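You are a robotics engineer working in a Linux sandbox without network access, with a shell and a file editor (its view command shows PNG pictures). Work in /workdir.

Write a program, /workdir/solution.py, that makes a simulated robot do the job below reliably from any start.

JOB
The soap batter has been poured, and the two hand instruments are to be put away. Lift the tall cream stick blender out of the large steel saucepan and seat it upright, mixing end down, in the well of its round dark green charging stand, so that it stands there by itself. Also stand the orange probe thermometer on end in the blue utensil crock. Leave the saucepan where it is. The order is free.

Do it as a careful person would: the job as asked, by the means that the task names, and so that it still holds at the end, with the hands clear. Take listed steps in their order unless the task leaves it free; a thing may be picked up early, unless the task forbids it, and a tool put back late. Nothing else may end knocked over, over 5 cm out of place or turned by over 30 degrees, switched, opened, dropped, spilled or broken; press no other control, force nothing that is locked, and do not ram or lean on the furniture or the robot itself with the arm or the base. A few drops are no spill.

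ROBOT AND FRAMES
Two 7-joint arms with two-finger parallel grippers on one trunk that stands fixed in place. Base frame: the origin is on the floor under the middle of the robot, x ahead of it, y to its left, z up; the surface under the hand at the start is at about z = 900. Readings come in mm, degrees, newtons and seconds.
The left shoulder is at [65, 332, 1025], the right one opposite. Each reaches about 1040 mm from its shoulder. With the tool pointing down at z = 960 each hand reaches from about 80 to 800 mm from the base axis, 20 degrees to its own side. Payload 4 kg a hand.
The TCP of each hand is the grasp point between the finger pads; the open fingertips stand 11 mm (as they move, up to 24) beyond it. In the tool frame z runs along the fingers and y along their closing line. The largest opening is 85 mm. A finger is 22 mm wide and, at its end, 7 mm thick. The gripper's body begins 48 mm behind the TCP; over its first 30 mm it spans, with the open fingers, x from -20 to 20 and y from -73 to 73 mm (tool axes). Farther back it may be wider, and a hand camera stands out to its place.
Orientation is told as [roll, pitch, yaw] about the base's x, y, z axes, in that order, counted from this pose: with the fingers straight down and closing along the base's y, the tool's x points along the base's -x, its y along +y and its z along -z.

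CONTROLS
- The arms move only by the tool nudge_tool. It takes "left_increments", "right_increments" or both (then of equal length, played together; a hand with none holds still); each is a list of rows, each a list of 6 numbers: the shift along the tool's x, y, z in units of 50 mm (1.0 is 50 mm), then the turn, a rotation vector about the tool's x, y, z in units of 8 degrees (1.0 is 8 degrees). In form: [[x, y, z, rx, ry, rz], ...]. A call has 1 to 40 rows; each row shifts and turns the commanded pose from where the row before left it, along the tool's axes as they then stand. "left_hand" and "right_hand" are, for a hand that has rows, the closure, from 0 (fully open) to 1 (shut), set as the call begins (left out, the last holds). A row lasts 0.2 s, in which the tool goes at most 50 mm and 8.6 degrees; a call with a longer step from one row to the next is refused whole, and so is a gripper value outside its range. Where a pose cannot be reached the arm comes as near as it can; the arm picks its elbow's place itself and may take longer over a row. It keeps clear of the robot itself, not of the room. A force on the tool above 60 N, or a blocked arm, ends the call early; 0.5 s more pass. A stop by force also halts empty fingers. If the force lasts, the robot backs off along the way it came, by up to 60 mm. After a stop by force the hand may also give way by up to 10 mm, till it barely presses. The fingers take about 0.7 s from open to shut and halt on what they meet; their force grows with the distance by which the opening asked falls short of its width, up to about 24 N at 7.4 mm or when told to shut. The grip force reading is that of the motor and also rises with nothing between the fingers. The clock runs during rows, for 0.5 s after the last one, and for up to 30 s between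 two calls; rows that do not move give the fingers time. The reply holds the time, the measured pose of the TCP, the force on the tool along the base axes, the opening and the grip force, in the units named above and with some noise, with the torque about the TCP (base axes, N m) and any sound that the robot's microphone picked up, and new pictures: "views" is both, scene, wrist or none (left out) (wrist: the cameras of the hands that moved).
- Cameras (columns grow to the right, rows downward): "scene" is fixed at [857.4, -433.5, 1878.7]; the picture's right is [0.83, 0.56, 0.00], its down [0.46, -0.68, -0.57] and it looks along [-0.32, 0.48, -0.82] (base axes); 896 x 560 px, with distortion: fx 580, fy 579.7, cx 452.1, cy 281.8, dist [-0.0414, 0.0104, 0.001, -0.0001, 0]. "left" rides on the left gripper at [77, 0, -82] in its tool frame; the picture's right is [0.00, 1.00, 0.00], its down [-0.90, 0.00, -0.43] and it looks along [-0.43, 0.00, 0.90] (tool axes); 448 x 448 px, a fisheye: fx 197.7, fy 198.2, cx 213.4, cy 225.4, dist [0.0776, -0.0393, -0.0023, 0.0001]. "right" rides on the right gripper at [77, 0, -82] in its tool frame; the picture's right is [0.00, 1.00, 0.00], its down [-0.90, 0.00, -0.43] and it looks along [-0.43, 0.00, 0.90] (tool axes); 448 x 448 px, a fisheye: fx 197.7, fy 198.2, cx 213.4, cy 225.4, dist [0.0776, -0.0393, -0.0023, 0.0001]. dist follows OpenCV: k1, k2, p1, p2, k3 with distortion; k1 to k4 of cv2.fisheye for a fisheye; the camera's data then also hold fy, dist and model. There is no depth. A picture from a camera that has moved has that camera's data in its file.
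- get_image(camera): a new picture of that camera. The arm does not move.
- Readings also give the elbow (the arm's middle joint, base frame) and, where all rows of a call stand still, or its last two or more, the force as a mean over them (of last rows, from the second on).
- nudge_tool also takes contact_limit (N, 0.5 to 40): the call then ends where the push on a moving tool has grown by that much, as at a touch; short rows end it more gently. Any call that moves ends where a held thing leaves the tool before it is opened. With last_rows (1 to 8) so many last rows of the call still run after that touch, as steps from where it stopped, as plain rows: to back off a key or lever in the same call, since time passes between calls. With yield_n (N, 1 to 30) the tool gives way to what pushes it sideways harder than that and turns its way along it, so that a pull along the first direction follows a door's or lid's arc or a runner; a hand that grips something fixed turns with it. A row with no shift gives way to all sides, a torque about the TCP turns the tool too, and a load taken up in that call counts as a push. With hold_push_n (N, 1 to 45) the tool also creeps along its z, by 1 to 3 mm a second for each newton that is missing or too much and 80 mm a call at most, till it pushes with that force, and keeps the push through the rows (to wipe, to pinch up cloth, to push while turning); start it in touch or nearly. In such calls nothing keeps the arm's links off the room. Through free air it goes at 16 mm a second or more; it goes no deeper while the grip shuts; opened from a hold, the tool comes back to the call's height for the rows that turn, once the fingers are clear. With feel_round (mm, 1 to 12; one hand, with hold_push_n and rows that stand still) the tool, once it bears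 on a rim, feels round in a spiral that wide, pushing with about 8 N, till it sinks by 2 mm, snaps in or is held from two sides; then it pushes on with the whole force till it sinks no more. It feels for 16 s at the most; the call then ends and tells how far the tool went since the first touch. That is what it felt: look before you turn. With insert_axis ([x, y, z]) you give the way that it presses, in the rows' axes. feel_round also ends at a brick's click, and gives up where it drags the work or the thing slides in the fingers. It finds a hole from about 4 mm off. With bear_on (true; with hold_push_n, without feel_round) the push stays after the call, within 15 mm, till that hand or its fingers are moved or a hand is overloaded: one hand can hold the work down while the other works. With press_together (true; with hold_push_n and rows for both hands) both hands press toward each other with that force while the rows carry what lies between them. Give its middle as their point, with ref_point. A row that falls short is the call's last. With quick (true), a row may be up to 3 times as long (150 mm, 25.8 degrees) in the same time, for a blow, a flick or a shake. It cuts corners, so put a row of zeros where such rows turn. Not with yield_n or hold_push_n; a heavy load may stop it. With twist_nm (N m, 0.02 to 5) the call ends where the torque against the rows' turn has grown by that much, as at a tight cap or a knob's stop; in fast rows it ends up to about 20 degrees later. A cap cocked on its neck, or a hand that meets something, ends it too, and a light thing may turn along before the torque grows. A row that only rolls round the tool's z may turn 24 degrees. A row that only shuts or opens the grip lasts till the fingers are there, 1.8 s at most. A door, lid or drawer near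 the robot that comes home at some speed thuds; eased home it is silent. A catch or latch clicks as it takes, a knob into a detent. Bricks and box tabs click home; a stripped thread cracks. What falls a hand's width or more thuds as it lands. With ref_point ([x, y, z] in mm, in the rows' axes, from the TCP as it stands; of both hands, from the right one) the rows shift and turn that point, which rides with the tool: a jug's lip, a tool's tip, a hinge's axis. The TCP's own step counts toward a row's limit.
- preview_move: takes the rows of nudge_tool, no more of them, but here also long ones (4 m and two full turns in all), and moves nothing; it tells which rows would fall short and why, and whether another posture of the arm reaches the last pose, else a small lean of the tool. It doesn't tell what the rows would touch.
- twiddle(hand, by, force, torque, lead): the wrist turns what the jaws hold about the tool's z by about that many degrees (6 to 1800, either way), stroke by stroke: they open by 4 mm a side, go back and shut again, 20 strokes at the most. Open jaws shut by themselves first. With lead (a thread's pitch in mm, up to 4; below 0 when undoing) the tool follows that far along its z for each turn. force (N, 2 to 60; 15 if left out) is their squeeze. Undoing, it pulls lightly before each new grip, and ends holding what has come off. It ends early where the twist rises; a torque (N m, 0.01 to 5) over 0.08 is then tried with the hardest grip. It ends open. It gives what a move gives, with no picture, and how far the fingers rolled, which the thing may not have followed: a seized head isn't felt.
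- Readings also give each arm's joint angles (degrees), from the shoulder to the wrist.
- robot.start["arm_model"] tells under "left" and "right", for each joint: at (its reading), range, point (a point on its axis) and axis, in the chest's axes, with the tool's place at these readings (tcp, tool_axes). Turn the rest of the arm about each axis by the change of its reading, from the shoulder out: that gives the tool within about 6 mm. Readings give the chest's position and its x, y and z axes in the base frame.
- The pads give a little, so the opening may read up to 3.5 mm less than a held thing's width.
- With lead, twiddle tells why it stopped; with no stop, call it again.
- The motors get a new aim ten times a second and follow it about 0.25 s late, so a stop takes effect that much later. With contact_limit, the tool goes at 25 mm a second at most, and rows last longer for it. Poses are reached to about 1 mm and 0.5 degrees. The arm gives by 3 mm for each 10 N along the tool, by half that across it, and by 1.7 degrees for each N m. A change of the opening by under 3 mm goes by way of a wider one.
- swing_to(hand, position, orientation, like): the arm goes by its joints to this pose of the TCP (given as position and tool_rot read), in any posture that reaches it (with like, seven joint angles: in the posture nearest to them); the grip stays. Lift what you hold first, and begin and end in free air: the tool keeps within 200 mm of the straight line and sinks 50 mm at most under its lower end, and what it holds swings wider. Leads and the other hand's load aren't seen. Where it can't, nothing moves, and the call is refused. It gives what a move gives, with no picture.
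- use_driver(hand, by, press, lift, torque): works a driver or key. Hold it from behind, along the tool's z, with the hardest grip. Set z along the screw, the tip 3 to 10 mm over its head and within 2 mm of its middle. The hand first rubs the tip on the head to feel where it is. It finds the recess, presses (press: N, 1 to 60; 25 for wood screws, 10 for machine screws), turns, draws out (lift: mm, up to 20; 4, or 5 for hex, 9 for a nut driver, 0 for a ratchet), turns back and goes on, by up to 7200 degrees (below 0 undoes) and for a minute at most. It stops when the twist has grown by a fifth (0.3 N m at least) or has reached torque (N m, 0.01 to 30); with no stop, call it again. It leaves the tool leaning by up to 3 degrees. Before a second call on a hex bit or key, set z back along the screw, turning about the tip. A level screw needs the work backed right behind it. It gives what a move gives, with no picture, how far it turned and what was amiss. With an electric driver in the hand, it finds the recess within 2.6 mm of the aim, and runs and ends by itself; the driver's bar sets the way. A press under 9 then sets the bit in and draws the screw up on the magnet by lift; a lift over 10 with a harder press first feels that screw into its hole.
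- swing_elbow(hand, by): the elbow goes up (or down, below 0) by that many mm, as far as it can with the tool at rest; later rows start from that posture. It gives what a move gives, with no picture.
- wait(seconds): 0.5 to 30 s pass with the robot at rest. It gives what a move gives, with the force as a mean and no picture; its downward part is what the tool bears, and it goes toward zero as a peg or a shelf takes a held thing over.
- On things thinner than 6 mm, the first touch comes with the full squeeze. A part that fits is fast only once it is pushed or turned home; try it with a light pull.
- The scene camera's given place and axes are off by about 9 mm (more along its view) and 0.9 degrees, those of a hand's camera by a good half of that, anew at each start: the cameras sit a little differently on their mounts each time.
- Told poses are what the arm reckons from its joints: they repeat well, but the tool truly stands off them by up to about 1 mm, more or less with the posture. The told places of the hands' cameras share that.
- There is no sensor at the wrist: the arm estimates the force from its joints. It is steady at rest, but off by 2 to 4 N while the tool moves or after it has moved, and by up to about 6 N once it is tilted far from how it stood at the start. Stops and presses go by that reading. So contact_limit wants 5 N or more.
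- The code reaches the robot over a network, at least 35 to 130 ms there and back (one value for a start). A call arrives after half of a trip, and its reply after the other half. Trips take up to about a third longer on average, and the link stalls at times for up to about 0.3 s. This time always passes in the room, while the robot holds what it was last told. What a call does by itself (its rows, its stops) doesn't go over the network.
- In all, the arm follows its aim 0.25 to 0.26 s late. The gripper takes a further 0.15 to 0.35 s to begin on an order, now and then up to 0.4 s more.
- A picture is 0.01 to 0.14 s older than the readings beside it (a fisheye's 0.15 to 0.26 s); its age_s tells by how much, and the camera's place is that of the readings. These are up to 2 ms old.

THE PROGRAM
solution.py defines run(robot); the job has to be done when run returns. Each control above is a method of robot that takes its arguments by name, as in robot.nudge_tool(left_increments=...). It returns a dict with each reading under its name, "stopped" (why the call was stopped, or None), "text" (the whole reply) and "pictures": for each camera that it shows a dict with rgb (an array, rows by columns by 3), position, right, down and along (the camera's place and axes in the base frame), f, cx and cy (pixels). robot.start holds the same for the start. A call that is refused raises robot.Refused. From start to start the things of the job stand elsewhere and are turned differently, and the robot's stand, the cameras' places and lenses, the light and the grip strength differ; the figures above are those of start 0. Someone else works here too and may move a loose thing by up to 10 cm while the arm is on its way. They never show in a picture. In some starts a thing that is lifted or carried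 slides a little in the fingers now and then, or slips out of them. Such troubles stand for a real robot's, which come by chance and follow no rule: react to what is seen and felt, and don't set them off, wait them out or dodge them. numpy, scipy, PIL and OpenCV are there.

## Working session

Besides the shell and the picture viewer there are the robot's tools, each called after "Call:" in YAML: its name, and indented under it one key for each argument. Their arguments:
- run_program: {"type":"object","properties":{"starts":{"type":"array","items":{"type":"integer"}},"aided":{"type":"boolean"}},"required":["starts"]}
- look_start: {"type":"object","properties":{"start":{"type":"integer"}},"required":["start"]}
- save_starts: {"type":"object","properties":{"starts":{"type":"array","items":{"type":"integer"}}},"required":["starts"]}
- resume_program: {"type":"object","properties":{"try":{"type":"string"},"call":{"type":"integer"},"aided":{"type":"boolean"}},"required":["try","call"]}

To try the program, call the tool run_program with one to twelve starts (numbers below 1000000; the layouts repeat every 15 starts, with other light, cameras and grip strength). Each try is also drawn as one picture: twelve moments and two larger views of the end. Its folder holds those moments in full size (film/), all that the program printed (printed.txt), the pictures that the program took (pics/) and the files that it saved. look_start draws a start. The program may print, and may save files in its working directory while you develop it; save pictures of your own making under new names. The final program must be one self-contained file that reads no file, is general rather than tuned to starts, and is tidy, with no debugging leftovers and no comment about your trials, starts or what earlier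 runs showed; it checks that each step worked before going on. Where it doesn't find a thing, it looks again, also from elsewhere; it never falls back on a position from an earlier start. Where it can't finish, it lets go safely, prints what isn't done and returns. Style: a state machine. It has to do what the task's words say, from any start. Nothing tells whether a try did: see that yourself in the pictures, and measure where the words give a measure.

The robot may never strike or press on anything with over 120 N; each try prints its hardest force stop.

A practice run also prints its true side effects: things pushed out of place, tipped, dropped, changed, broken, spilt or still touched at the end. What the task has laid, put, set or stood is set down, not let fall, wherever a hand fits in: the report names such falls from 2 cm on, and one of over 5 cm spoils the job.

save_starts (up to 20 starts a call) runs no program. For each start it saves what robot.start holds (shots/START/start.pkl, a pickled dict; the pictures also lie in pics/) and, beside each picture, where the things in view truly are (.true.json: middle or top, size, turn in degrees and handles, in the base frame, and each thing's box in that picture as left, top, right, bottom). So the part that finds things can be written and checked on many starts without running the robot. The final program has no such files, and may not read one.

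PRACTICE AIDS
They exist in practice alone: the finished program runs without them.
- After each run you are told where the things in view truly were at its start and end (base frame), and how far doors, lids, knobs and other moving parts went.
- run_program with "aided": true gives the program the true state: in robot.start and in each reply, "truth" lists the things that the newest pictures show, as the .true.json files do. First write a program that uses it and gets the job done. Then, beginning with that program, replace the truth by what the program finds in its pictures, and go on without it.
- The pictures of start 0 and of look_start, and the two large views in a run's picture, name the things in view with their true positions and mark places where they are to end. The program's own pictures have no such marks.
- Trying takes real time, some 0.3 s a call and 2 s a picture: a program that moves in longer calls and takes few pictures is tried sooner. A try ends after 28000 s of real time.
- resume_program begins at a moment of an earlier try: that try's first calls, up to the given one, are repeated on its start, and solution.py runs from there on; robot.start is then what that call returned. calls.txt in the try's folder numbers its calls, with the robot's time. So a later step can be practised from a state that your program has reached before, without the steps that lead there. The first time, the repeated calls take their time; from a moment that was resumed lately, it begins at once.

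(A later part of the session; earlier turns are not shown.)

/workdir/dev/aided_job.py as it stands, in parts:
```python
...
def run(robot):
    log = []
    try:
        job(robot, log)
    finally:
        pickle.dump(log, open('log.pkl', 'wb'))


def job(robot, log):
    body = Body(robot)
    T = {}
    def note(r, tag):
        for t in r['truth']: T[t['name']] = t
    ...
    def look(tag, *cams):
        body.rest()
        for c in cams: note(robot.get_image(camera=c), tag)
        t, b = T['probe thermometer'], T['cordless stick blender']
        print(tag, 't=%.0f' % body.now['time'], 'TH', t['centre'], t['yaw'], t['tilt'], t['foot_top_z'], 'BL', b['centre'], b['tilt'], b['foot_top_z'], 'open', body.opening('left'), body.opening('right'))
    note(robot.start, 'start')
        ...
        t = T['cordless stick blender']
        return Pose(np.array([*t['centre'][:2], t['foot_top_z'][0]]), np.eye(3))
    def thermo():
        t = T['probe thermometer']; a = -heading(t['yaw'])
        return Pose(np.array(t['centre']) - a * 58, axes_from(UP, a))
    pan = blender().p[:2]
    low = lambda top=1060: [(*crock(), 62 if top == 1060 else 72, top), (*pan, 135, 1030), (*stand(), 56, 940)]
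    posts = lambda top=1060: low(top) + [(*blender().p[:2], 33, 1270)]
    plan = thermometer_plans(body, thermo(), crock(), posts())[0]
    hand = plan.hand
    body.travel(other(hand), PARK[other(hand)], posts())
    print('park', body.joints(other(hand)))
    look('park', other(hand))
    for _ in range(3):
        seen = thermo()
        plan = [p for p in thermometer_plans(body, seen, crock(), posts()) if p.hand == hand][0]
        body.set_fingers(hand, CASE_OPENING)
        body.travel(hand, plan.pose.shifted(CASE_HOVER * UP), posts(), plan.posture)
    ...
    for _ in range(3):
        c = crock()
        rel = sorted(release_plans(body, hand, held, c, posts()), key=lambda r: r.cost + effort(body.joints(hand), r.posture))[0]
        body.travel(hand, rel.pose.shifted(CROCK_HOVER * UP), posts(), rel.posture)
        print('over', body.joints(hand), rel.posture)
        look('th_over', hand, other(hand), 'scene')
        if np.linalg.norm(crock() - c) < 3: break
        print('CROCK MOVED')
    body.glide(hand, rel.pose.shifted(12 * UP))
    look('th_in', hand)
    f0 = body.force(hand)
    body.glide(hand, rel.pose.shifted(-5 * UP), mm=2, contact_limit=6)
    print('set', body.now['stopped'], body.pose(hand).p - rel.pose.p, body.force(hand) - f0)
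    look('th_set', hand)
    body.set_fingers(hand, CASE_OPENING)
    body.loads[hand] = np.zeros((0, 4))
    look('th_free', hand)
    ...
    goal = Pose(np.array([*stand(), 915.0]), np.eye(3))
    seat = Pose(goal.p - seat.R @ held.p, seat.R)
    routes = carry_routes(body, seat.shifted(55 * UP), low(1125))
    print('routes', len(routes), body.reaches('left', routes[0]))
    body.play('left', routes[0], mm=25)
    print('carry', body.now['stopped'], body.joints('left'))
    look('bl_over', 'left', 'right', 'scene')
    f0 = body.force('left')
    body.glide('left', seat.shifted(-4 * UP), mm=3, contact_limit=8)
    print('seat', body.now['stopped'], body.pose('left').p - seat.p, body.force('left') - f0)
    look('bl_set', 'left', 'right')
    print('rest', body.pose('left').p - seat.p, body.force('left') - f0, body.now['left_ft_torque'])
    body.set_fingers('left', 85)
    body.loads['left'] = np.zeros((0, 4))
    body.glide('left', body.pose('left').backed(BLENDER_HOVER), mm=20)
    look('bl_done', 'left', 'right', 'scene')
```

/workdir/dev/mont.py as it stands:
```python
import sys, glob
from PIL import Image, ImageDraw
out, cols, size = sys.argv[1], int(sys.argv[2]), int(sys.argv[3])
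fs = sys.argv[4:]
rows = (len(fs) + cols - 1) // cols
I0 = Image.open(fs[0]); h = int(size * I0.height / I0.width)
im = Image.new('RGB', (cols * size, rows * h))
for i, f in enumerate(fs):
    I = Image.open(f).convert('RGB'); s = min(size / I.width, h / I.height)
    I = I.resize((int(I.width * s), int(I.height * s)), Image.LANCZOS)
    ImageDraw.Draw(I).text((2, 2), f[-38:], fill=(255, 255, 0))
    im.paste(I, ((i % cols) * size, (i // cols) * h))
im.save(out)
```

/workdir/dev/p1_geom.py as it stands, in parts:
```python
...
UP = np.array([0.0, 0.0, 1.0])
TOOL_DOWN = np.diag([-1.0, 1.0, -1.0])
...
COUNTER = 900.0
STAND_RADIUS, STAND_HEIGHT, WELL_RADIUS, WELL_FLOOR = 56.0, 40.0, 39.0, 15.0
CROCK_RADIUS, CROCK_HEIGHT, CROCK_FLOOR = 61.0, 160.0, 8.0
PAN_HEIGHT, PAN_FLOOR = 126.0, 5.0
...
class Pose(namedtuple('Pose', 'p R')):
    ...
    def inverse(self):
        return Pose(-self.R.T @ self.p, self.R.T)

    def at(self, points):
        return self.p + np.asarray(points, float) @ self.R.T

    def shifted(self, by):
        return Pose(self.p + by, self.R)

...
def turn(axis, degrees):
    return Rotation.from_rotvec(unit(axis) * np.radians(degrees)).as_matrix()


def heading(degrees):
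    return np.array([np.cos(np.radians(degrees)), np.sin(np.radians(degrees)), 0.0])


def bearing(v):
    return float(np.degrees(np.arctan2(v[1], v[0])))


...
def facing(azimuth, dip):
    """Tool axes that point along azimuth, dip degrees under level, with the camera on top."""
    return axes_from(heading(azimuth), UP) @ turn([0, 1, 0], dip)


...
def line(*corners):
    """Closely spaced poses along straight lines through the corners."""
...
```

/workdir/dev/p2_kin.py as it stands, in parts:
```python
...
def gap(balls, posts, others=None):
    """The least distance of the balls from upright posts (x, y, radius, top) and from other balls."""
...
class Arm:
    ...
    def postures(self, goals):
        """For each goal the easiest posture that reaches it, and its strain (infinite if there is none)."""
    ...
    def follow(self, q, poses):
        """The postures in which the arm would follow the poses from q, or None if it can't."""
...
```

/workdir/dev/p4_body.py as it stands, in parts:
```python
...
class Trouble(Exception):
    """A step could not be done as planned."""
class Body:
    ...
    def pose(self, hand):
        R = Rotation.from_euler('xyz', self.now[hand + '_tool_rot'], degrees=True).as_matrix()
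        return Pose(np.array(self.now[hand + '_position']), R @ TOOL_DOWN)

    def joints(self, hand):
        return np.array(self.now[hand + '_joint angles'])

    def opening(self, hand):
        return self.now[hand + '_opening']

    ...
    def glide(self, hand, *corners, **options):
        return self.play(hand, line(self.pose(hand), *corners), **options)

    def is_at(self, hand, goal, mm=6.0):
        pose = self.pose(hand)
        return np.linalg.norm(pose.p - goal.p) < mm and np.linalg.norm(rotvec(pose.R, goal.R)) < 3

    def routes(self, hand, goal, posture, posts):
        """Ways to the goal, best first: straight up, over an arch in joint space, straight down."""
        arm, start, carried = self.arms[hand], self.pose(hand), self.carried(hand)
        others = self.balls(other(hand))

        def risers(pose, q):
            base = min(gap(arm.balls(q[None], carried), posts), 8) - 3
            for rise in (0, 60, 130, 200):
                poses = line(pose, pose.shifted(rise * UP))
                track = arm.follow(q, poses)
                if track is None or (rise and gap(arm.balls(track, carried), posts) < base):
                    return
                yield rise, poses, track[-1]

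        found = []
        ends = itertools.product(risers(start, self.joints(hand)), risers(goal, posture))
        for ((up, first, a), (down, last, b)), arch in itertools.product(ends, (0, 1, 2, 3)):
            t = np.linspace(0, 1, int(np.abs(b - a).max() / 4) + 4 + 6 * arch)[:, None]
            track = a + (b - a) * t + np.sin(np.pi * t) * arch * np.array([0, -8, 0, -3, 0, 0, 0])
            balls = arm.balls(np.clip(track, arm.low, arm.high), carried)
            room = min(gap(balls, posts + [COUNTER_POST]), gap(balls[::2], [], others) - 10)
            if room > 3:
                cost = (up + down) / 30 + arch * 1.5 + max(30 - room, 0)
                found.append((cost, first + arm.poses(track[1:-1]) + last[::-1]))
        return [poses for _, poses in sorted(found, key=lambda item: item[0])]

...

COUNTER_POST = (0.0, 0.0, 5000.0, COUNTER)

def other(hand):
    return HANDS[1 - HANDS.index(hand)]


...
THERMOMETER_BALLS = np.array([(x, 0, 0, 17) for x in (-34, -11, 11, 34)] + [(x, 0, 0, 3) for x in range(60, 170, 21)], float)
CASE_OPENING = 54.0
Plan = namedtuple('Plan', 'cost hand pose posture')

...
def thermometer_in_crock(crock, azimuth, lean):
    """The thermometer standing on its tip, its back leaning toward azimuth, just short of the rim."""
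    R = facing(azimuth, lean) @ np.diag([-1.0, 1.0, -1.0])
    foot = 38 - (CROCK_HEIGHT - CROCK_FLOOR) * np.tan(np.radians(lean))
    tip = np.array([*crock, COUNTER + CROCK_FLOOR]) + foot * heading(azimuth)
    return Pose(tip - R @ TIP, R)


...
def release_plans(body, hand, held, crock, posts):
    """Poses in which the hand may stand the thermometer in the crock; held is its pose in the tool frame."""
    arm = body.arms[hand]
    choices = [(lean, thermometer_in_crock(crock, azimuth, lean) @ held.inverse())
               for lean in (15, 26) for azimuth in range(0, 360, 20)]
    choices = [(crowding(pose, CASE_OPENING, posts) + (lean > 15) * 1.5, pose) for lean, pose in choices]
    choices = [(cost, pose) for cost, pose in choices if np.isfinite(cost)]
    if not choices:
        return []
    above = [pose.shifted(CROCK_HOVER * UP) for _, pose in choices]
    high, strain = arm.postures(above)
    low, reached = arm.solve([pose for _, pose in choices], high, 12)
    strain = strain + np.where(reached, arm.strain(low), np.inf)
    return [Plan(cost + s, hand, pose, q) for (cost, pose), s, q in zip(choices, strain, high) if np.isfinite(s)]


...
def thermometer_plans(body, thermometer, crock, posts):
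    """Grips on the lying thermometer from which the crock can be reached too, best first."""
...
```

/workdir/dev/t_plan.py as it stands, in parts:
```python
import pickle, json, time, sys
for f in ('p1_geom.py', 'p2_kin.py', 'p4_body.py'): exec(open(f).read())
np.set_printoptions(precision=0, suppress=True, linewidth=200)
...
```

Call:
run_program:
  starts: [0,12]
  aided: true

```text
start 0: the program ran to its end; ended at 106 s after 75 calls; force stops 0; side effects: none; picture: runs/005_start0/film.png
truly, at the start (base frame, mm): cordless stick blender middle [812.0, 372.0, 1085.0], turned -7.0 degrees; blender's charging stand middle [675.0, -57.0, 920.0], turned -90.0 degrees; probe thermometer middle [486.0, -283.0, 909.0], turned -2.0 degrees; utensil crock middle [461.0, 102.0, 980.0], turned 175.0 degrees; saucepan of soap batter middle [743.0, 391.0, 963.0], turned -7.0 degrees; thermometer's on/off key middle [575.0, -286.0, 917.0], slid to -0.0 (shut 0.0, open 2.0)
truly, at the end (base frame, mm): cordless stick blender middle [676.0, -57.0, 1092.0], turned -12.0 degrees; blender's charging stand middle [675.0, -57.0, 920.0], turned -90.0 degrees; probe thermometer middle [462.0, 97.0, 1000.0], turned -101.0 degrees; utensil crock middle [461.0, 102.0, 980.0], turned 175.0 degrees; saucepan of soap batter middle [743.0, 391.0, 963.0], turned -7.0 degrees; blender's run key middle [676.0, -57.0, 1272.0], slid to -0.0 (shut 0.0, open 2.0); blender's charging stand cord middle [736.0, -158.0, 938.0]; blender's charging stand plug middle [829.0, -210.0, 921.0], turned -90.0 degrees; whisk middle [950.0, -365.0, 927.0], turned 0.0 degrees; spatula with a wooden handle middle [885.0, -35.0, 906.0], turned -178.0 degrees
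truly, parts that move: thermometer's on/off key slides from 0 (shut) to 2 (open) mm: -0 at the start, -0 to -0 on the way, -0 at the end; blender's run key slides from 0 (shut) to 2 (open) mm: -0 at the start, -0 to -0 on the way, -0 at the end
 958.0] BL [812.0, 372.0, 1085.0] 0 [905.0, 1266.0] open 85.2 32.0
over [-42.6  53.  -96.8 114.4  84.1 -17.  -30.2] [ 10.3  13.   -0.  115.8  72.8 -77.4 -48.2]
th_over t=40 TH [457.0, 72.0, 1196.0] -100.0 105 [1091.0, 1301.0] BL [812.0, 372.0, 1085.0] 0 [905.0, 1266.0] open 85.2 32.0
th_in t=44 TH [457.0, 71.0, 1023.0] -100.0 105 [917.0, 1128.0] BL [812.0, 372.0, 1085.0] 0 [905.0, 1266.0] open 85.2 32.0
set stopped in row 9 (right hand): the force on the tool changed by as much as was asked; the commanded pose now lies on the row's line, as far along as the tool got [-0.2 -0.   1.6] [-1.6 -1.5  1.7]
th_set t=48 TH [456.0, 73.0, 1013.0] -101.0 105 [908.0, 1118.0] BL [812.0, 372.0, 1085.0] 0 [905.0, 1266.0] open 85.2 32.0
th_free t=51 TH [462.0, 97.0, 1000.0] -101.0 122 [905.0, 1095.0] BL [812.0, 372.0, 1085.0] 0 [905.0, 1266.0] open 85.2 54.0
th_done t=54 TH [462.0, 97.0, 1000.0] -101.0 122 [905.0, 1095.0] BL [812.0, 372.0, 1085.0] 0 [905.0, 1266.0] open 85.2 54.0
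watch [ -62.6   93.  -109.1   89.    24.2   51.3   62.3] [-29.9  43.1  -0.7  90.6 -79.2  96.1 134.6] [ 602.  -287.9 1098.8] 75.0
watch t=65 TH [462.0, 97.0, 1000.0] -101.0 122 [905.0, 1095.0] BL [812.0, 372.0, 1085.0] 0 [905.0, 1266.0] open 85.2 85.2
bl_far t=69 TH [462.0, 97.0, 1000.0] -101.0 122 [905.0, 1095.0] BL [812.0, 372.0, 1085.0] 0 [905.0, 1266.0] open 85.2 85.2
bl_hover t=72 TH [462.0, 97.0, 1000.0] -101.0 122 [905.0, 1095.0] BL [812.0, 372.0, 1085.0] 0 [905.0, 1266.0] open 85.2 85.2
at [ -2.6  36.5   1.1 104.3   0.1 -64.8  -0.4]
bl_at t=76 TH [462.0, 97.0, 1000.0] -101.0 122 [905.0, 1095.0] BL [812.0, 372.0, 1085.0] 0 [905.0, 1266.0] open 85.2 85.2
bl_grip t=79 TH [462.0, 97.0, 1000.0] -101.0 122 [905.0, 1095.0] BL [812.0, 373.0, 1086.0] 0 [905.0, 1266.0] open 43.2 85.2
grip 43.2 23.7 [-0.8 -1.1  1. ]
lift None
bl_lift t=83 TH [462.0, 97.0, 1000.0] -101.0 122 [905.0, 1095.0] BL [813.0, 374.0, 1245.0] 0 [1064.0, 1425.0] open 43.2 85.2
weight [-0.4 -1.7 -6.6]
routes 15 True
carry None [ 48.3  33.8  -3.   92.8 -50.5 -68.7  40.7]
bl_over t=92 TH [462.0, 97.0, 1000.0] -101.0 122 [905.0, 1095.0] BL [674.0, -58.0, 1154.0] 1 [973.0, 1334.0] open 43.2 85.2
seat None [ 0.6  0.7 -3.1] [2.3 0.2 2.1]
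bl_set t=99 TH [462.0, 97.0, 1000.0] -101.0 122 [905.0, 1095.0] BL [676.0, -56.0, 1093.0] 0 [912.0, 1273.0] open 43.2 85.2
rest [ 0.6  0.6 -3.1] [2.  0.  3.3] [-0.16, 0.04, 0.64]
bl_done t=106 TH [462.0, 97.0, 1000.0] -101.0 122 [905.0, 1095.0] BL [676.0, -57.0, 1092.0] 0 [912.0, 1273.0] open 85.2 85.2

start 12: the program ran to its end; ended at 120 s after 88 calls; force stops 0; side effects: none; picture: runs/005_start12/film.png
truly, at the start (base frame, mm): cordless stick blender middle [840.0, 206.0, 1085.0], turned 23.0 degrees; blender's charging stand middle [725.0, -257.0, 920.0], turned -90.0 degrees; probe thermometer middle [524.0, -253.0, 909.0], turned -175.0 degrees; utensil crock middle [478.0, -142.0, 980.0], turned -169.0 degrees; saucepan of soap batter middle [771.0, 187.0, 963.0], turned 23.0 degrees; thermometer's on/off key middle [436.0, -261.0, 917.0], slid to -0.0 (shut 0.0, open 2.0)
truly, at the end (base frame, mm): cordless stick blender middle [725.0, -260.0, 1092.0], turned -24.0 degrees; blender's charging stand middle [725.0, -257.0, 920.0], turned -90.0 degrees; probe thermometer middle [481.0, -138.0, 1000.0], turned 56.0 degrees; utensil crock middle [478.0, -142.0, 980.0], turned -169.0 degrees; saucepan of soap batter middle [771.0, 187.0, 963.0], turned 23.0 degrees; blender's run key middle [725.0, -260.0, 1272.0], slid to -0.0 (shut 0.0, open 2.0); blender's charging stand cord middle [786.0, -358.0, 938.0]; blender's charging stand plug middle [879.0, -410.0, 921.0], turned -90.0 degrees; spatula with a wooden handle middle [935.0, -235.0, 906.0], turned -178.0 degrees; teaspoon middle [1000.0, -130.0, 907.0], turned -10.0 degrees
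truly, parts that move: thermometer's on/off key slides from 0 (shut) to 2 (open) mm: -0 at the start, -0 to -0 on the way, -0 at the end; blender's run key slides from 0 (shut) to 2 (open) mm: -0 at the start, -0 to -0 on the way, -0 at the end
 [840.0, 206.0, 1085.0] 0 [905.0, 1266.0] open 33.7 85.1
over [  -8.3   48.8  -60.5   51.5  -31.8   78.7 -103.3] [ 12.6  38.3  -0.6  53.  -74.4  97.5 -89.4]
th_over t=52 TH [493.0, -116.0, 1195.0] 56.0 105 [1090.0, 1300.0] BL [840.0, 206.0, 1085.0] 0 [905.0, 1266.0] open 33.7 85.1
th_in t=55 TH [493.0, -117.0, 1023.0] 57.0 105 [918.0, 1128.0] BL [840.0, 206.0, 1085.0] 0 [905.0, 1266.0] open 33.7 85.1
set stopped in row 10 (left hand): the force on the tool changed by as much as was asked; the commanded pose now lies on the row's line, as far along as the tool got [0.4 0.3 1.2] [-2.6  0.3  1.4]
th_set t=59 TH [494.0, -116.0, 1013.0] 57.0 105 [907.0, 1118.0] BL [840.0, 206.0, 1085.0] 0 [905.0, 1266.0] open 33.7 85.1
th_free t=62 TH [481.0, -138.0, 1000.0] 56.0 122 [905.0, 1095.0] BL [840.0, 206.0, 1085.0] 0 [905.0, 1266.0] open 54.4 85.1
th_done t=65 TH [481.0, -138.0, 1000.0] 56.0 122 [905.0, 1095.0] BL [840.0, 206.0, 1085.0] 0 [905.0, 1266.0] open 54.4 85.1
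watch [-87.2  60.8 -69.9 102.6 -45.8  46.8 119.7] [-49.1  37.3  -0.6 103.7 -82.4  91.9 141.4] [ 564.4 -438.2 1098.8] 105.0
watch t=82 TH [481.0, -138.0, 1000.0] 56.0 122 [905.0, 1095.0] BL [840.0, 206.0, 1085.0] 0 [905.0, 1266.0] open 85.1 85.1
bl_far t=87 TH [481.0, -138.0, 1000.0] 56.0 122 [905.0, 1095.0] BL [840.0, 206.0, 1085.0] 0 [905.0, 1266.0] open 85.1 85.1
bl_hover t=90 TH [481.0, -138.0, 1000.0] 56.0 122 [905.0, 1095.0] BL [840.0, 206.0, 1085.0] 0 [905.0, 1266.0] open 85.1 85.1
at [  1.5  40.7 -11.2  96.2   1.5 -60.4   6.7]
bl_at t=93 TH [481.0, -138.0, 1000.0] 56.0 122 [905.0, 1095.0] BL [840.0, 206.0, 1085.0] 0 [905.0, 1266.0] open 85.1 85.1
bl_grip t=96 TH [481.0, -138.0, 1000.0] 56.0 122 [905.0, 1095.0] BL [840.0, 206.0, 1086.0] 0 [905.0, 1266.0] open 43.7 85.1
grip 43.7 32.8 [-0.2 -0.8  0.5]
lift None
bl_lift t=100 TH [481.0, -138.0, 1000.0] 56.0 122 [905.0, 1095.0] BL [841.0, 206.0, 1245.0] 0 [1064.0, 1425.0] open 43.7 85.1
weight [-0.4 -1.  -6.7]
routes 14 True
carry None [ 16.9  53.1 -37.8  64.3  38.9 -32.2  -7.7]
bl_over t=108 TH [481.0, -138.0, 1000.0] 56.0 122 [905.0, 1095.0] BL [727.0, -257.0, 1151.0] 0 [970.0, 1332.0] open 43.7 85.1
seat None [ 0.1 -0.7 -2.5] [-1.   0.8  0.7]
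bl_set t=114 TH [481.0, -138.0, 1000.0] 56.0 122 [905.0, 1095.0] BL [726.0, -258.0, 1093.0] 1 [912.0, 1274.0] open 43.7 85.1
rest [-0.1 -0.9 -2.6] [-0.7  1.1  3.2] [-0.07, 0.2, -0.04]
bl_done t=120 TH [481.0, -138.0, 1000.0] 56.0 122 [905.0, 1095.0] BL [725.0, -260.0, 1092.0] 0 [912.0, 1273.0] open 84.7 85.1
```

View /workdir/runs/005_start0/film.png

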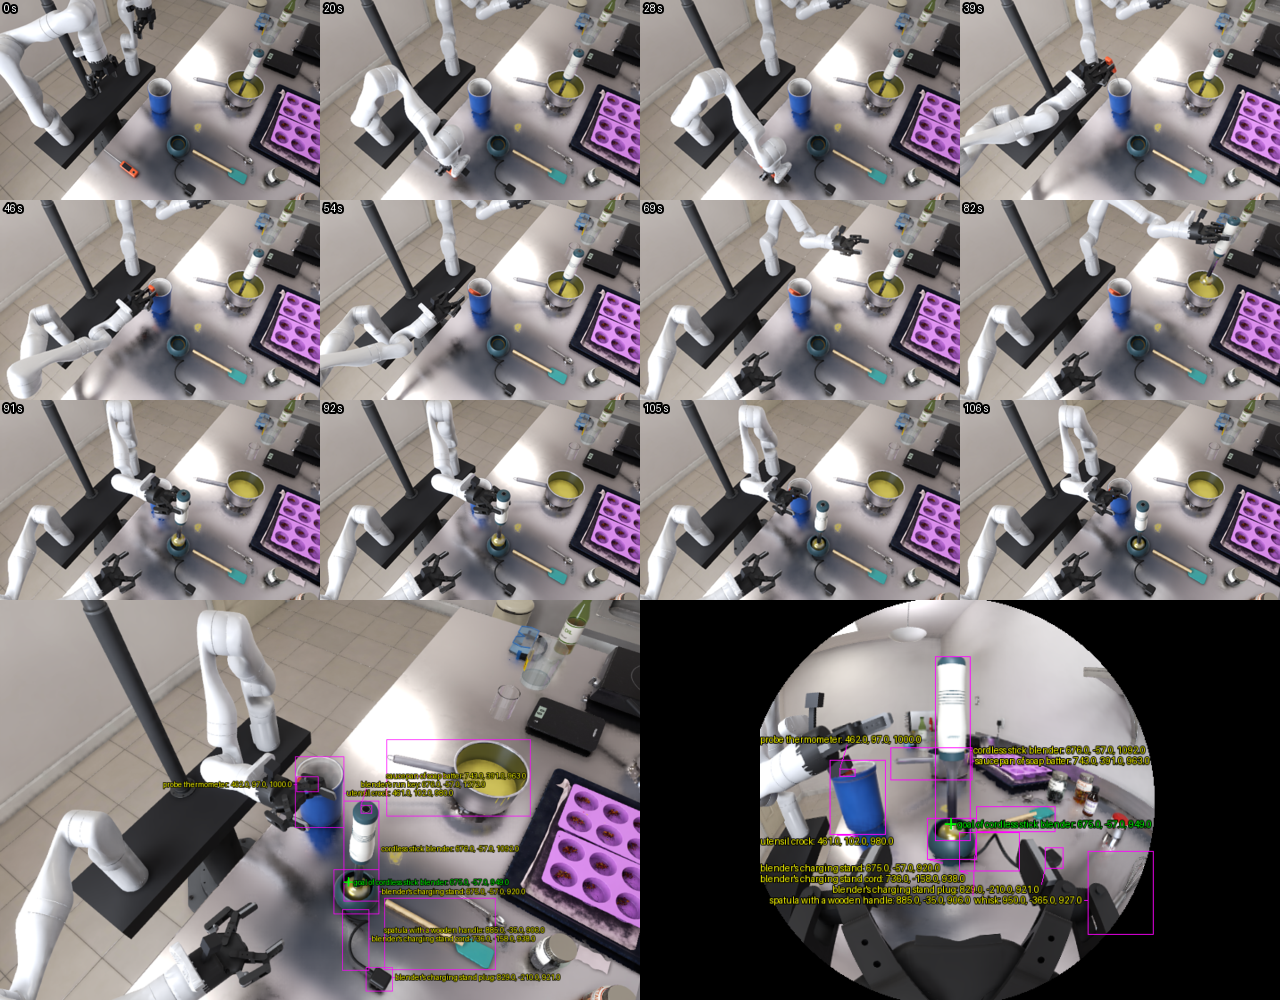

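```bash
cd /workdir/runs; head -9 005_start0/printed.txt | cut -c1-200; head -9 005_start12/printed.txt | cut -c1-200; cd 005_start0/pics; python3 /workdir/dev/mont.py /workdir/pics/a.png 5 380 $(ls *_left.png *_right.png | sort | tail -n +3)
```

```text
park [-26.5   1.7  17.  136.7  17.2 -75.1 -13. ]
park t=10 TH [486.0, -283.0, 909.0] -2.0 0 [900.0, 918.0] BL [812.0, 372.0, 1085.0] 0 [905.0, 1266.0] open 85.2 85.2
hover right [ 21.2  38.2  34.4  63.7 -19.1  93.6   7.6] [ 4.1 36.  -0.2 62.9 -1.  91.  -6.2]
th_hover t=21 TH [486.0, -283.0, 909.0] -2.0 0 [900.0, 918.0] BL [812.0, 372.0, 1085.0] 0 [905.0, 1266.0] open 85.2 54.4
th_at t=26 TH [486.0, -283.0, 909.0] -2.0 0 [900.0, 918.0] BL [812.0, 372.0, 1085.0] 0 [905.0, 1266.0] open 85.2 54.0
stopped None [ 0.1 -0.3  0.6] [ 0.  -0.3 -0.3]
grip 32.0 23.9 [ 0.2 -0.4  0. ]
lift None
th_lift t=31 TH [486.0, -284.0, 949.0] -2.0 0 [940.0, 958.0] BL [812.0, 372.0, 1085.0] 0 [905.0, 1266.0] open 85.2 32.0
park [ -4.9  -2.2  28.9 140.5   8.8 -74.   -5.1]
park t=10 TH [524.0, -253.0, 909.0] -175.0 0 [900.0, 918.0] BL [840.0, 206.0, 1085.0] 0 [905.0, 1266.0] open 85.1 85.1
hover left [ 69.   51.  -11.4  47.3  49.3  79.5 -89.3] [ 73.4  50.2   0.6  48.   39.9  76.  -86.1]
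th_hover t=24 TH [524.0, -253.0, 909.0] -175.0 0 [900.0, 918.0] BL [840.0, 206.0, 1085.0] 0 [905.0, 1266.0] open 54.4 85.1
th_at t=28 TH [550.0, -357.0, 909.0] 176.0 0 [900.0, 918.0] BL [840.0, 206.0, 1085.0] 0 [905.0, 1266.0] open 54.4 85.1
MOVED late
hover left [ 64.6  60.3 -16.7  22.8  39.3  77.9 -70.9] [ 67.7  59.1   1.7  23.6  21.4  75.6 -67.2]
th_hover t=36 TH [550.0, -357.0, 909.0] 176.0 0 [900.0, 918.0] BL [840.0, 206.0, 1085.0] 0 [905.0, 1266.0] open 54.4 85.1
th_at t=41 TH [550.0, -357.0, 909.0] 176.0 0 [900.0, 918.0] BL [840.0, 206.0, 1085.0] 0 [905.0, 1266.0] open 54.4 85.1
```

View /workdir/pics/a.png

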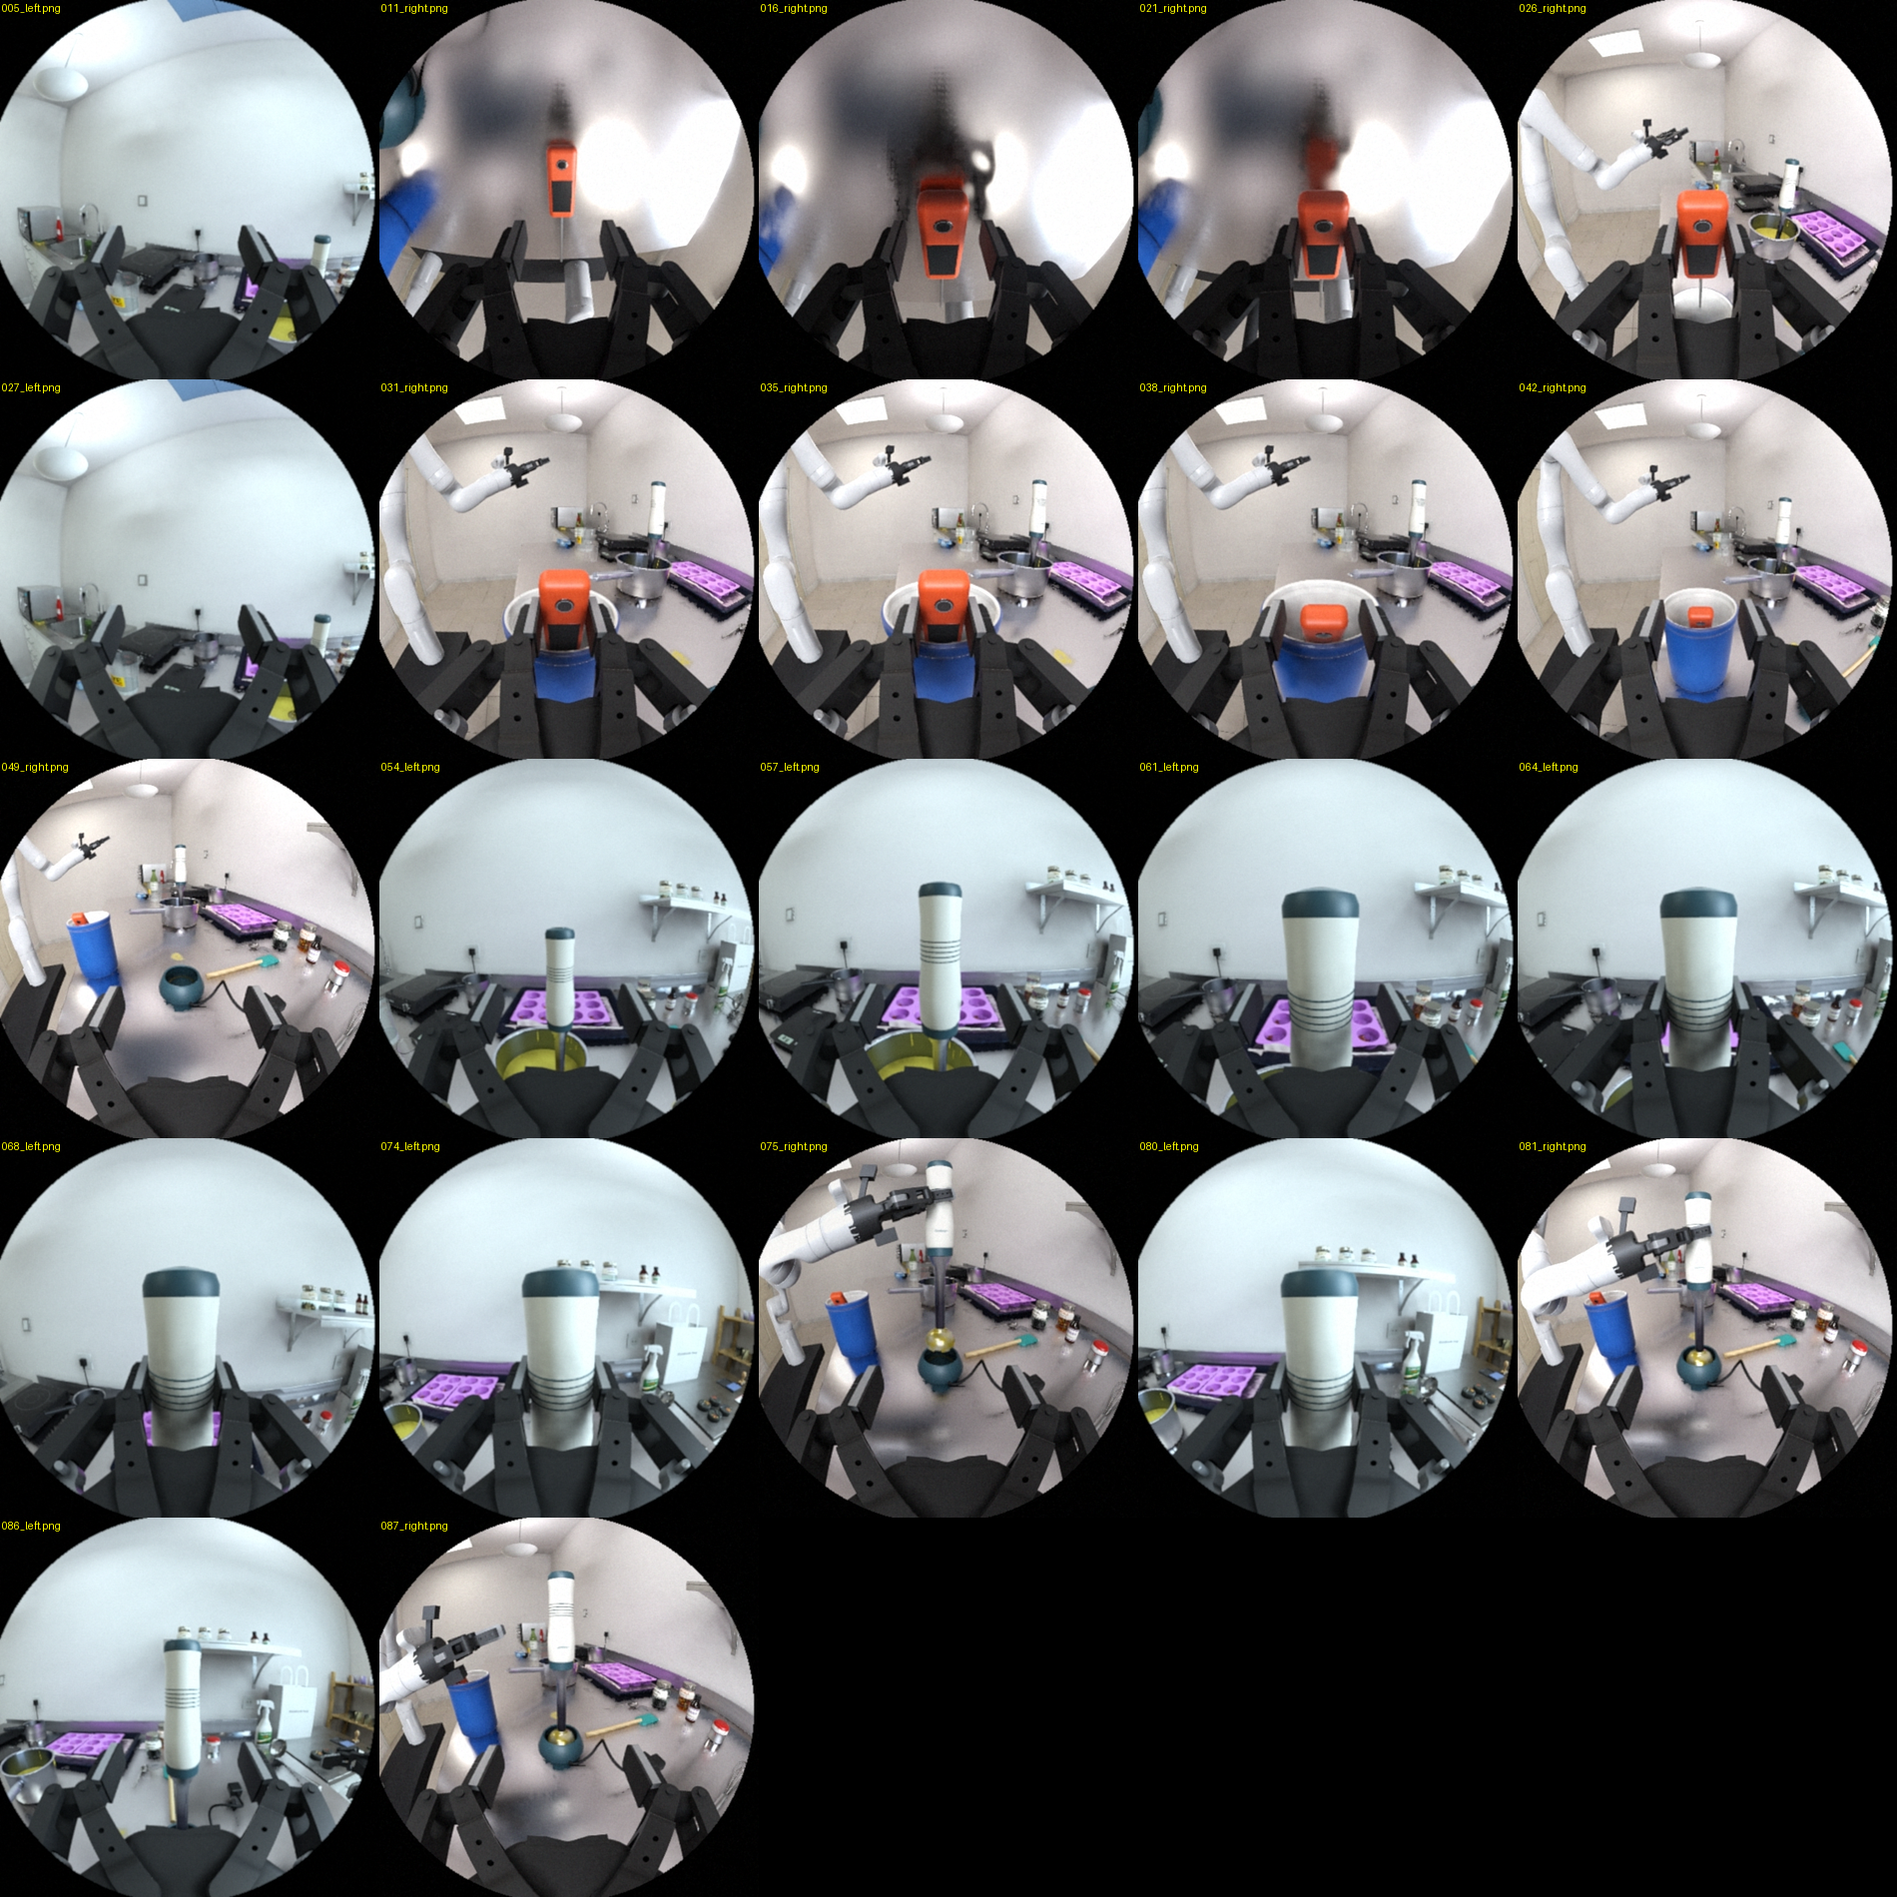

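```bash
cd /workdir/dev; python3 - <<'EOF'
s=open('p1_geom.py').read()
s=s.replace("@ turn([0, 1, 0], dip)","@ turn([0, 1, 0], -dip)").replace("56.0, 40.0, 39.0, 15.0","56.0, 40.0, 39.0, 12.0").replace("61.0, 160.0, 8.0","61.0, 160.0, 6.0")
open('p1_geom.py','w').write(s)
s=open('p4_body.py').read()
a=s.index("    def routes(self"); b=s.index("COUNTER_POST = (")
s=s[:a]+'''    def swing(self, hand, posture, pose):
        with warnings.catch_warnings():
            warnings.simplefilter('ignore')
            angles = Rotation.from_matrix(pose.R @ TOOL_DOWN).as_euler('xyz', degrees=True)
        self.now = self.robot.swing_to(hand=hand, position=pose.p.tolist(), orientation=angles.tolist(),
                                       like=posture.tolist())
        return not self.now['stopped']

    def routes(self, hand, goal, posture, posts):
        """Ways to the goal, best first: a rise, postures to swing through, and a descent."""
        arm, carried = self.arms[hand], self.carried(hand)
        others = self.balls(other(hand))

        def risers(pose, q):
            base = min(gap(arm.balls(q[None], carried), posts), 8) - 3
            for rise in (0, 60, 130, 200):
                track = arm.follow(q, line(pose, pose.shifted(rise * UP)))
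                if track is None or (rise and gap(arm.balls(track, carried), posts) < base):
                    return
                yield rise, track[-1]

        found = []
        ends = itertools.product(risers(self.pose(hand), self.joints(hand)), risers(goal, posture))
        for ((rise, a), (drop, b)), arch in itertools.product(ends, (0, 1, 2, 3)):
            legs = max(int(np.abs(b - a).max() / 110) + 1, 3 if arch else 1)
            t = np.linspace(0, 1, legs + 1)[:, None]
            stops = a + (b - a) * t + np.sin(np.pi * t) * arch * np.array([0, -8, 0, -3, 0, 0, 0])
            stops = np.clip(stops, arm.low + 1, arm.high - 1)
            balls = arm.balls(np.vstack([np.linspace(*leg, 16) for leg in zip(stops, stops[1:])]), carried)
            room = min(gap(balls, posts + [COUNTER_POST]), gap(balls[::2], [], others) - 10)
            if room > 3:
                found.append(((rise + drop) / 30 + arch * 1.5 + max(35 - room, 0), rise, stops[1:], drop))
        return [route[1:] for route in sorted(found, key=lambda route: route[0])]

    def travel(self, hand, goal, posts, posture=None):
        """Takes the hand through free air to the goal."""
        arm = self.arms[hand]
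        if posture is None:
            (posture,), (strain,) = arm.postures([goal])
            if np.isinf(strain):
                raise Trouble('a pose is out of reach')
        routes = self.routes(hand, goal, posture, posts)
        if not routes:
            raise Trouble('no clear way for the %s arm' % hand)
        rise, stops, drop = routes[0]
        poses = arm.poses(stops)[:-1] + [goal.shifted(drop * UP)]
        print('   route', hand, rise, len(stops), drop)
        arrived = not rise or self.glide(hand, self.pose(hand).shifted(rise * UP))
        arrived = arrived and all(self.swing(hand, q, pose) for q, pose in zip(stops, poses))
        if not (arrived and (not drop or self.glide(hand, goal)) and self.is_at(hand, goal)):
            raise Trouble('the %s arm did not get to its goal: %s' % (hand, self.now['stopped']))


'''+s[b:]
s=s.replace('''    foot = 38 - (CROCK_HEIGHT - CROCK_FLOOR) * np.tan(np.radians(lean))''','''    foot = np.sign(lean) * 42 - (CROCK_HEIGHT - CROCK_FLOOR) * np.tan(np.radians(lean))''')
s=s.replace("for lean in (15, 26) for","for lean in (LEAN[0], -LEAN[0]) for").replace(" + (lean > 15) * 1.5","")
s=s.replace("CASE_OPENING = 54.0","CASE_OPENING = 54.0\nLEAN = [6]")
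open('p4_body.py','w').write(s)
s=open('aided_job.py').read()
s=s.replace("    plan = thermometer_plans(body, thermo(), crock(), posts())[0]\n","    LEAN[0] = (4, 7, 10)[int(robot.start['pictures']['scene']['f']) % 3]; print('LEAN', LEAN)\n    plan = thermometer_plans(body, thermo(), crock(), posts())[0]\n")
s=s.replace("rel.pose.shifted(12 * UP))","rel.pose.shifted(12 * UP - 8 * np.sign(-(rel.pose @ held).R[:, 0] @ heading(bearing(rel.pose.R[:, 2]))) * heading(bearing(rel.pose.R[:, 2]))), rel.pose.shifted(12 * UP))")
s=s.replace("915.0","912.0").replace("seat.shifted(-4 * UP), mm=3, contact_limit=8","seat.shifted(-6 * UP), mm=3, contact_limit=8")
s=s.replace("""    try:
        job(robot, log)
""","""    try:
        job(robot, log)
    except Exception as e:
        print('FAILED', repr(e))
        for i in range(2):
            robot.wait(seconds=1)
            for c in ('left', 'right', 'scene'): r = robot.get_image(camera=c)
            print([(t['name'], t['centre'], t.get('tilt'), t.get('yaw')) for t in r['truth']])
""")
s=s.replace("print(tag, 't=%.0f' % body.now['time'], 'TH', t['centre'], t['yaw'], t['tilt'], t['foot_top_z'], 'BL', b['centre'], b['tilt'], b['foot_top_z'], 'open', body.opening('left'), body.opening('right'))",
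"""h = 'left' if tag.startswith('bl') or body.opening('left') < 80 else 'right'
        inhand = body.pose(h).inverse().at((b if tag.startswith('bl') else t)['centre'])
        print(tag, 't=%.0f' % body.now['time'], 'TH', t['centre'], t['yaw'], t['tilt'], 'BL', b['centre'], b['tilt'], 'open', body.opening(h), 'inhand', inhand)""")
open('aided_job.py','w').write(s)
EOF
cat p1_geom.py p2_kin.py p4_body.py aided_job.py > ../solution.py; python3 t_plan.py | cut -c1-170
```

```text
0 30 0.9 right 3.17 lean 10 side -1 roll 0 [ 4. 36. -0. 63. -1. 91. -6.] [  8.  25.  -0.  86. -85.  90. 111.] gap 138 14
1 20 0.8 right 3.79 lean 0 side 1 roll 0 [ -0.  49.  -0.  38.   0.  93. 140.] [ -5.  23.   1. 100.  82. -90. 124.] gap 127 14
2 56 1.9 right 1.93 lean 30 side -1 roll 0 [ 20.  12.   0. 108.  33.  65.  73.] [ 30.  26.   1.  54.  10.  48. -13.] gap 174 16
3 54 1.6 right 1.97 lean 30 side 1 roll -0 [ -8.  25.  -0.  88. -25.  84. 129.] [ 46.  29.   0.  47.  40.  66. 130.] gap 148 16
4 55 1.2 right 2.18 lean 20 side -1 roll 0 [ 31.  52.  -1.  34. -18. 100. -74.] [ 28.  37.  -2.  44. -14.  37.  17.] gap 36 16
5 36 1.3 right 2.25 lean 30 side 1 roll -0 [-20.  44.  -0.  55. -30.  81.  93.] [ 62.  31.   0.  45.  37.  64. 134.] gap 201 16
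6 52 1.2 right 2.04 lean 30 side -1 roll -0 [ -9.  23.  -0.  92. -30.  75. -66.] [32. 24. -1. 57. -8. 46. 10.] gap 97 16
7 65 1.8 right 1.69 lean 30 side -1 roll -0 [33. 37.  0. 67. 26. 91. 58.] [46. 12.  0. 74.  7. 41. -9.] gap 23 16
8 32 2.3 right 3.23 lean 10 side 1 roll -0 [  21.   22.    0.   87.    9.   77. -122.] [-15.  21.  -0.  92. -84.  93. -67.] gap 23 14
9 42 1.7 right 2.05 lean 20 side -1 roll -0 [  4.  21.  -0.  90.  10.  51. 151.] [ 48.  28.  -3.  59. -15.  31.  18.] gap 143 16
10 80 2.2 right 1.37 lean 20 side -1 roll -0 [54. 26.  0. 83. 21. 75. 76.] [41. 15.  0. 78.  1. 23. -1.] gap 74 16
11 48 1.3 right 2.75 lean 20 side -1 roll -0 [  -6.    5.   -0.  112.  -21.   54. -112.] [ 33.  32.   3.  51.  16.  34. -20.] gap 212 16
12 33 1.5 left 4.29 lean 40 side 1 roll -0 [ 73.  50.   1.  48.  40.  76. -86.] [  37.   26.   -0.   45.  -29.   76. -138.] gap 16 17
13 38 1.0 right 2.2 lean 30 side 1 roll -0 [-24.  39.  -0.  65. -31.  77.  95.] [ 63.  19.   0.  63.  53.  89. 100.] gap 197 16
14 57 1.5 right 2.46 lean 10 side -1 roll 0 [ 10.   3.  -0. 111.   8.  58. 136.] [ 56.  19.   5.  95. -30. -22.  26.] gap 219 14
```

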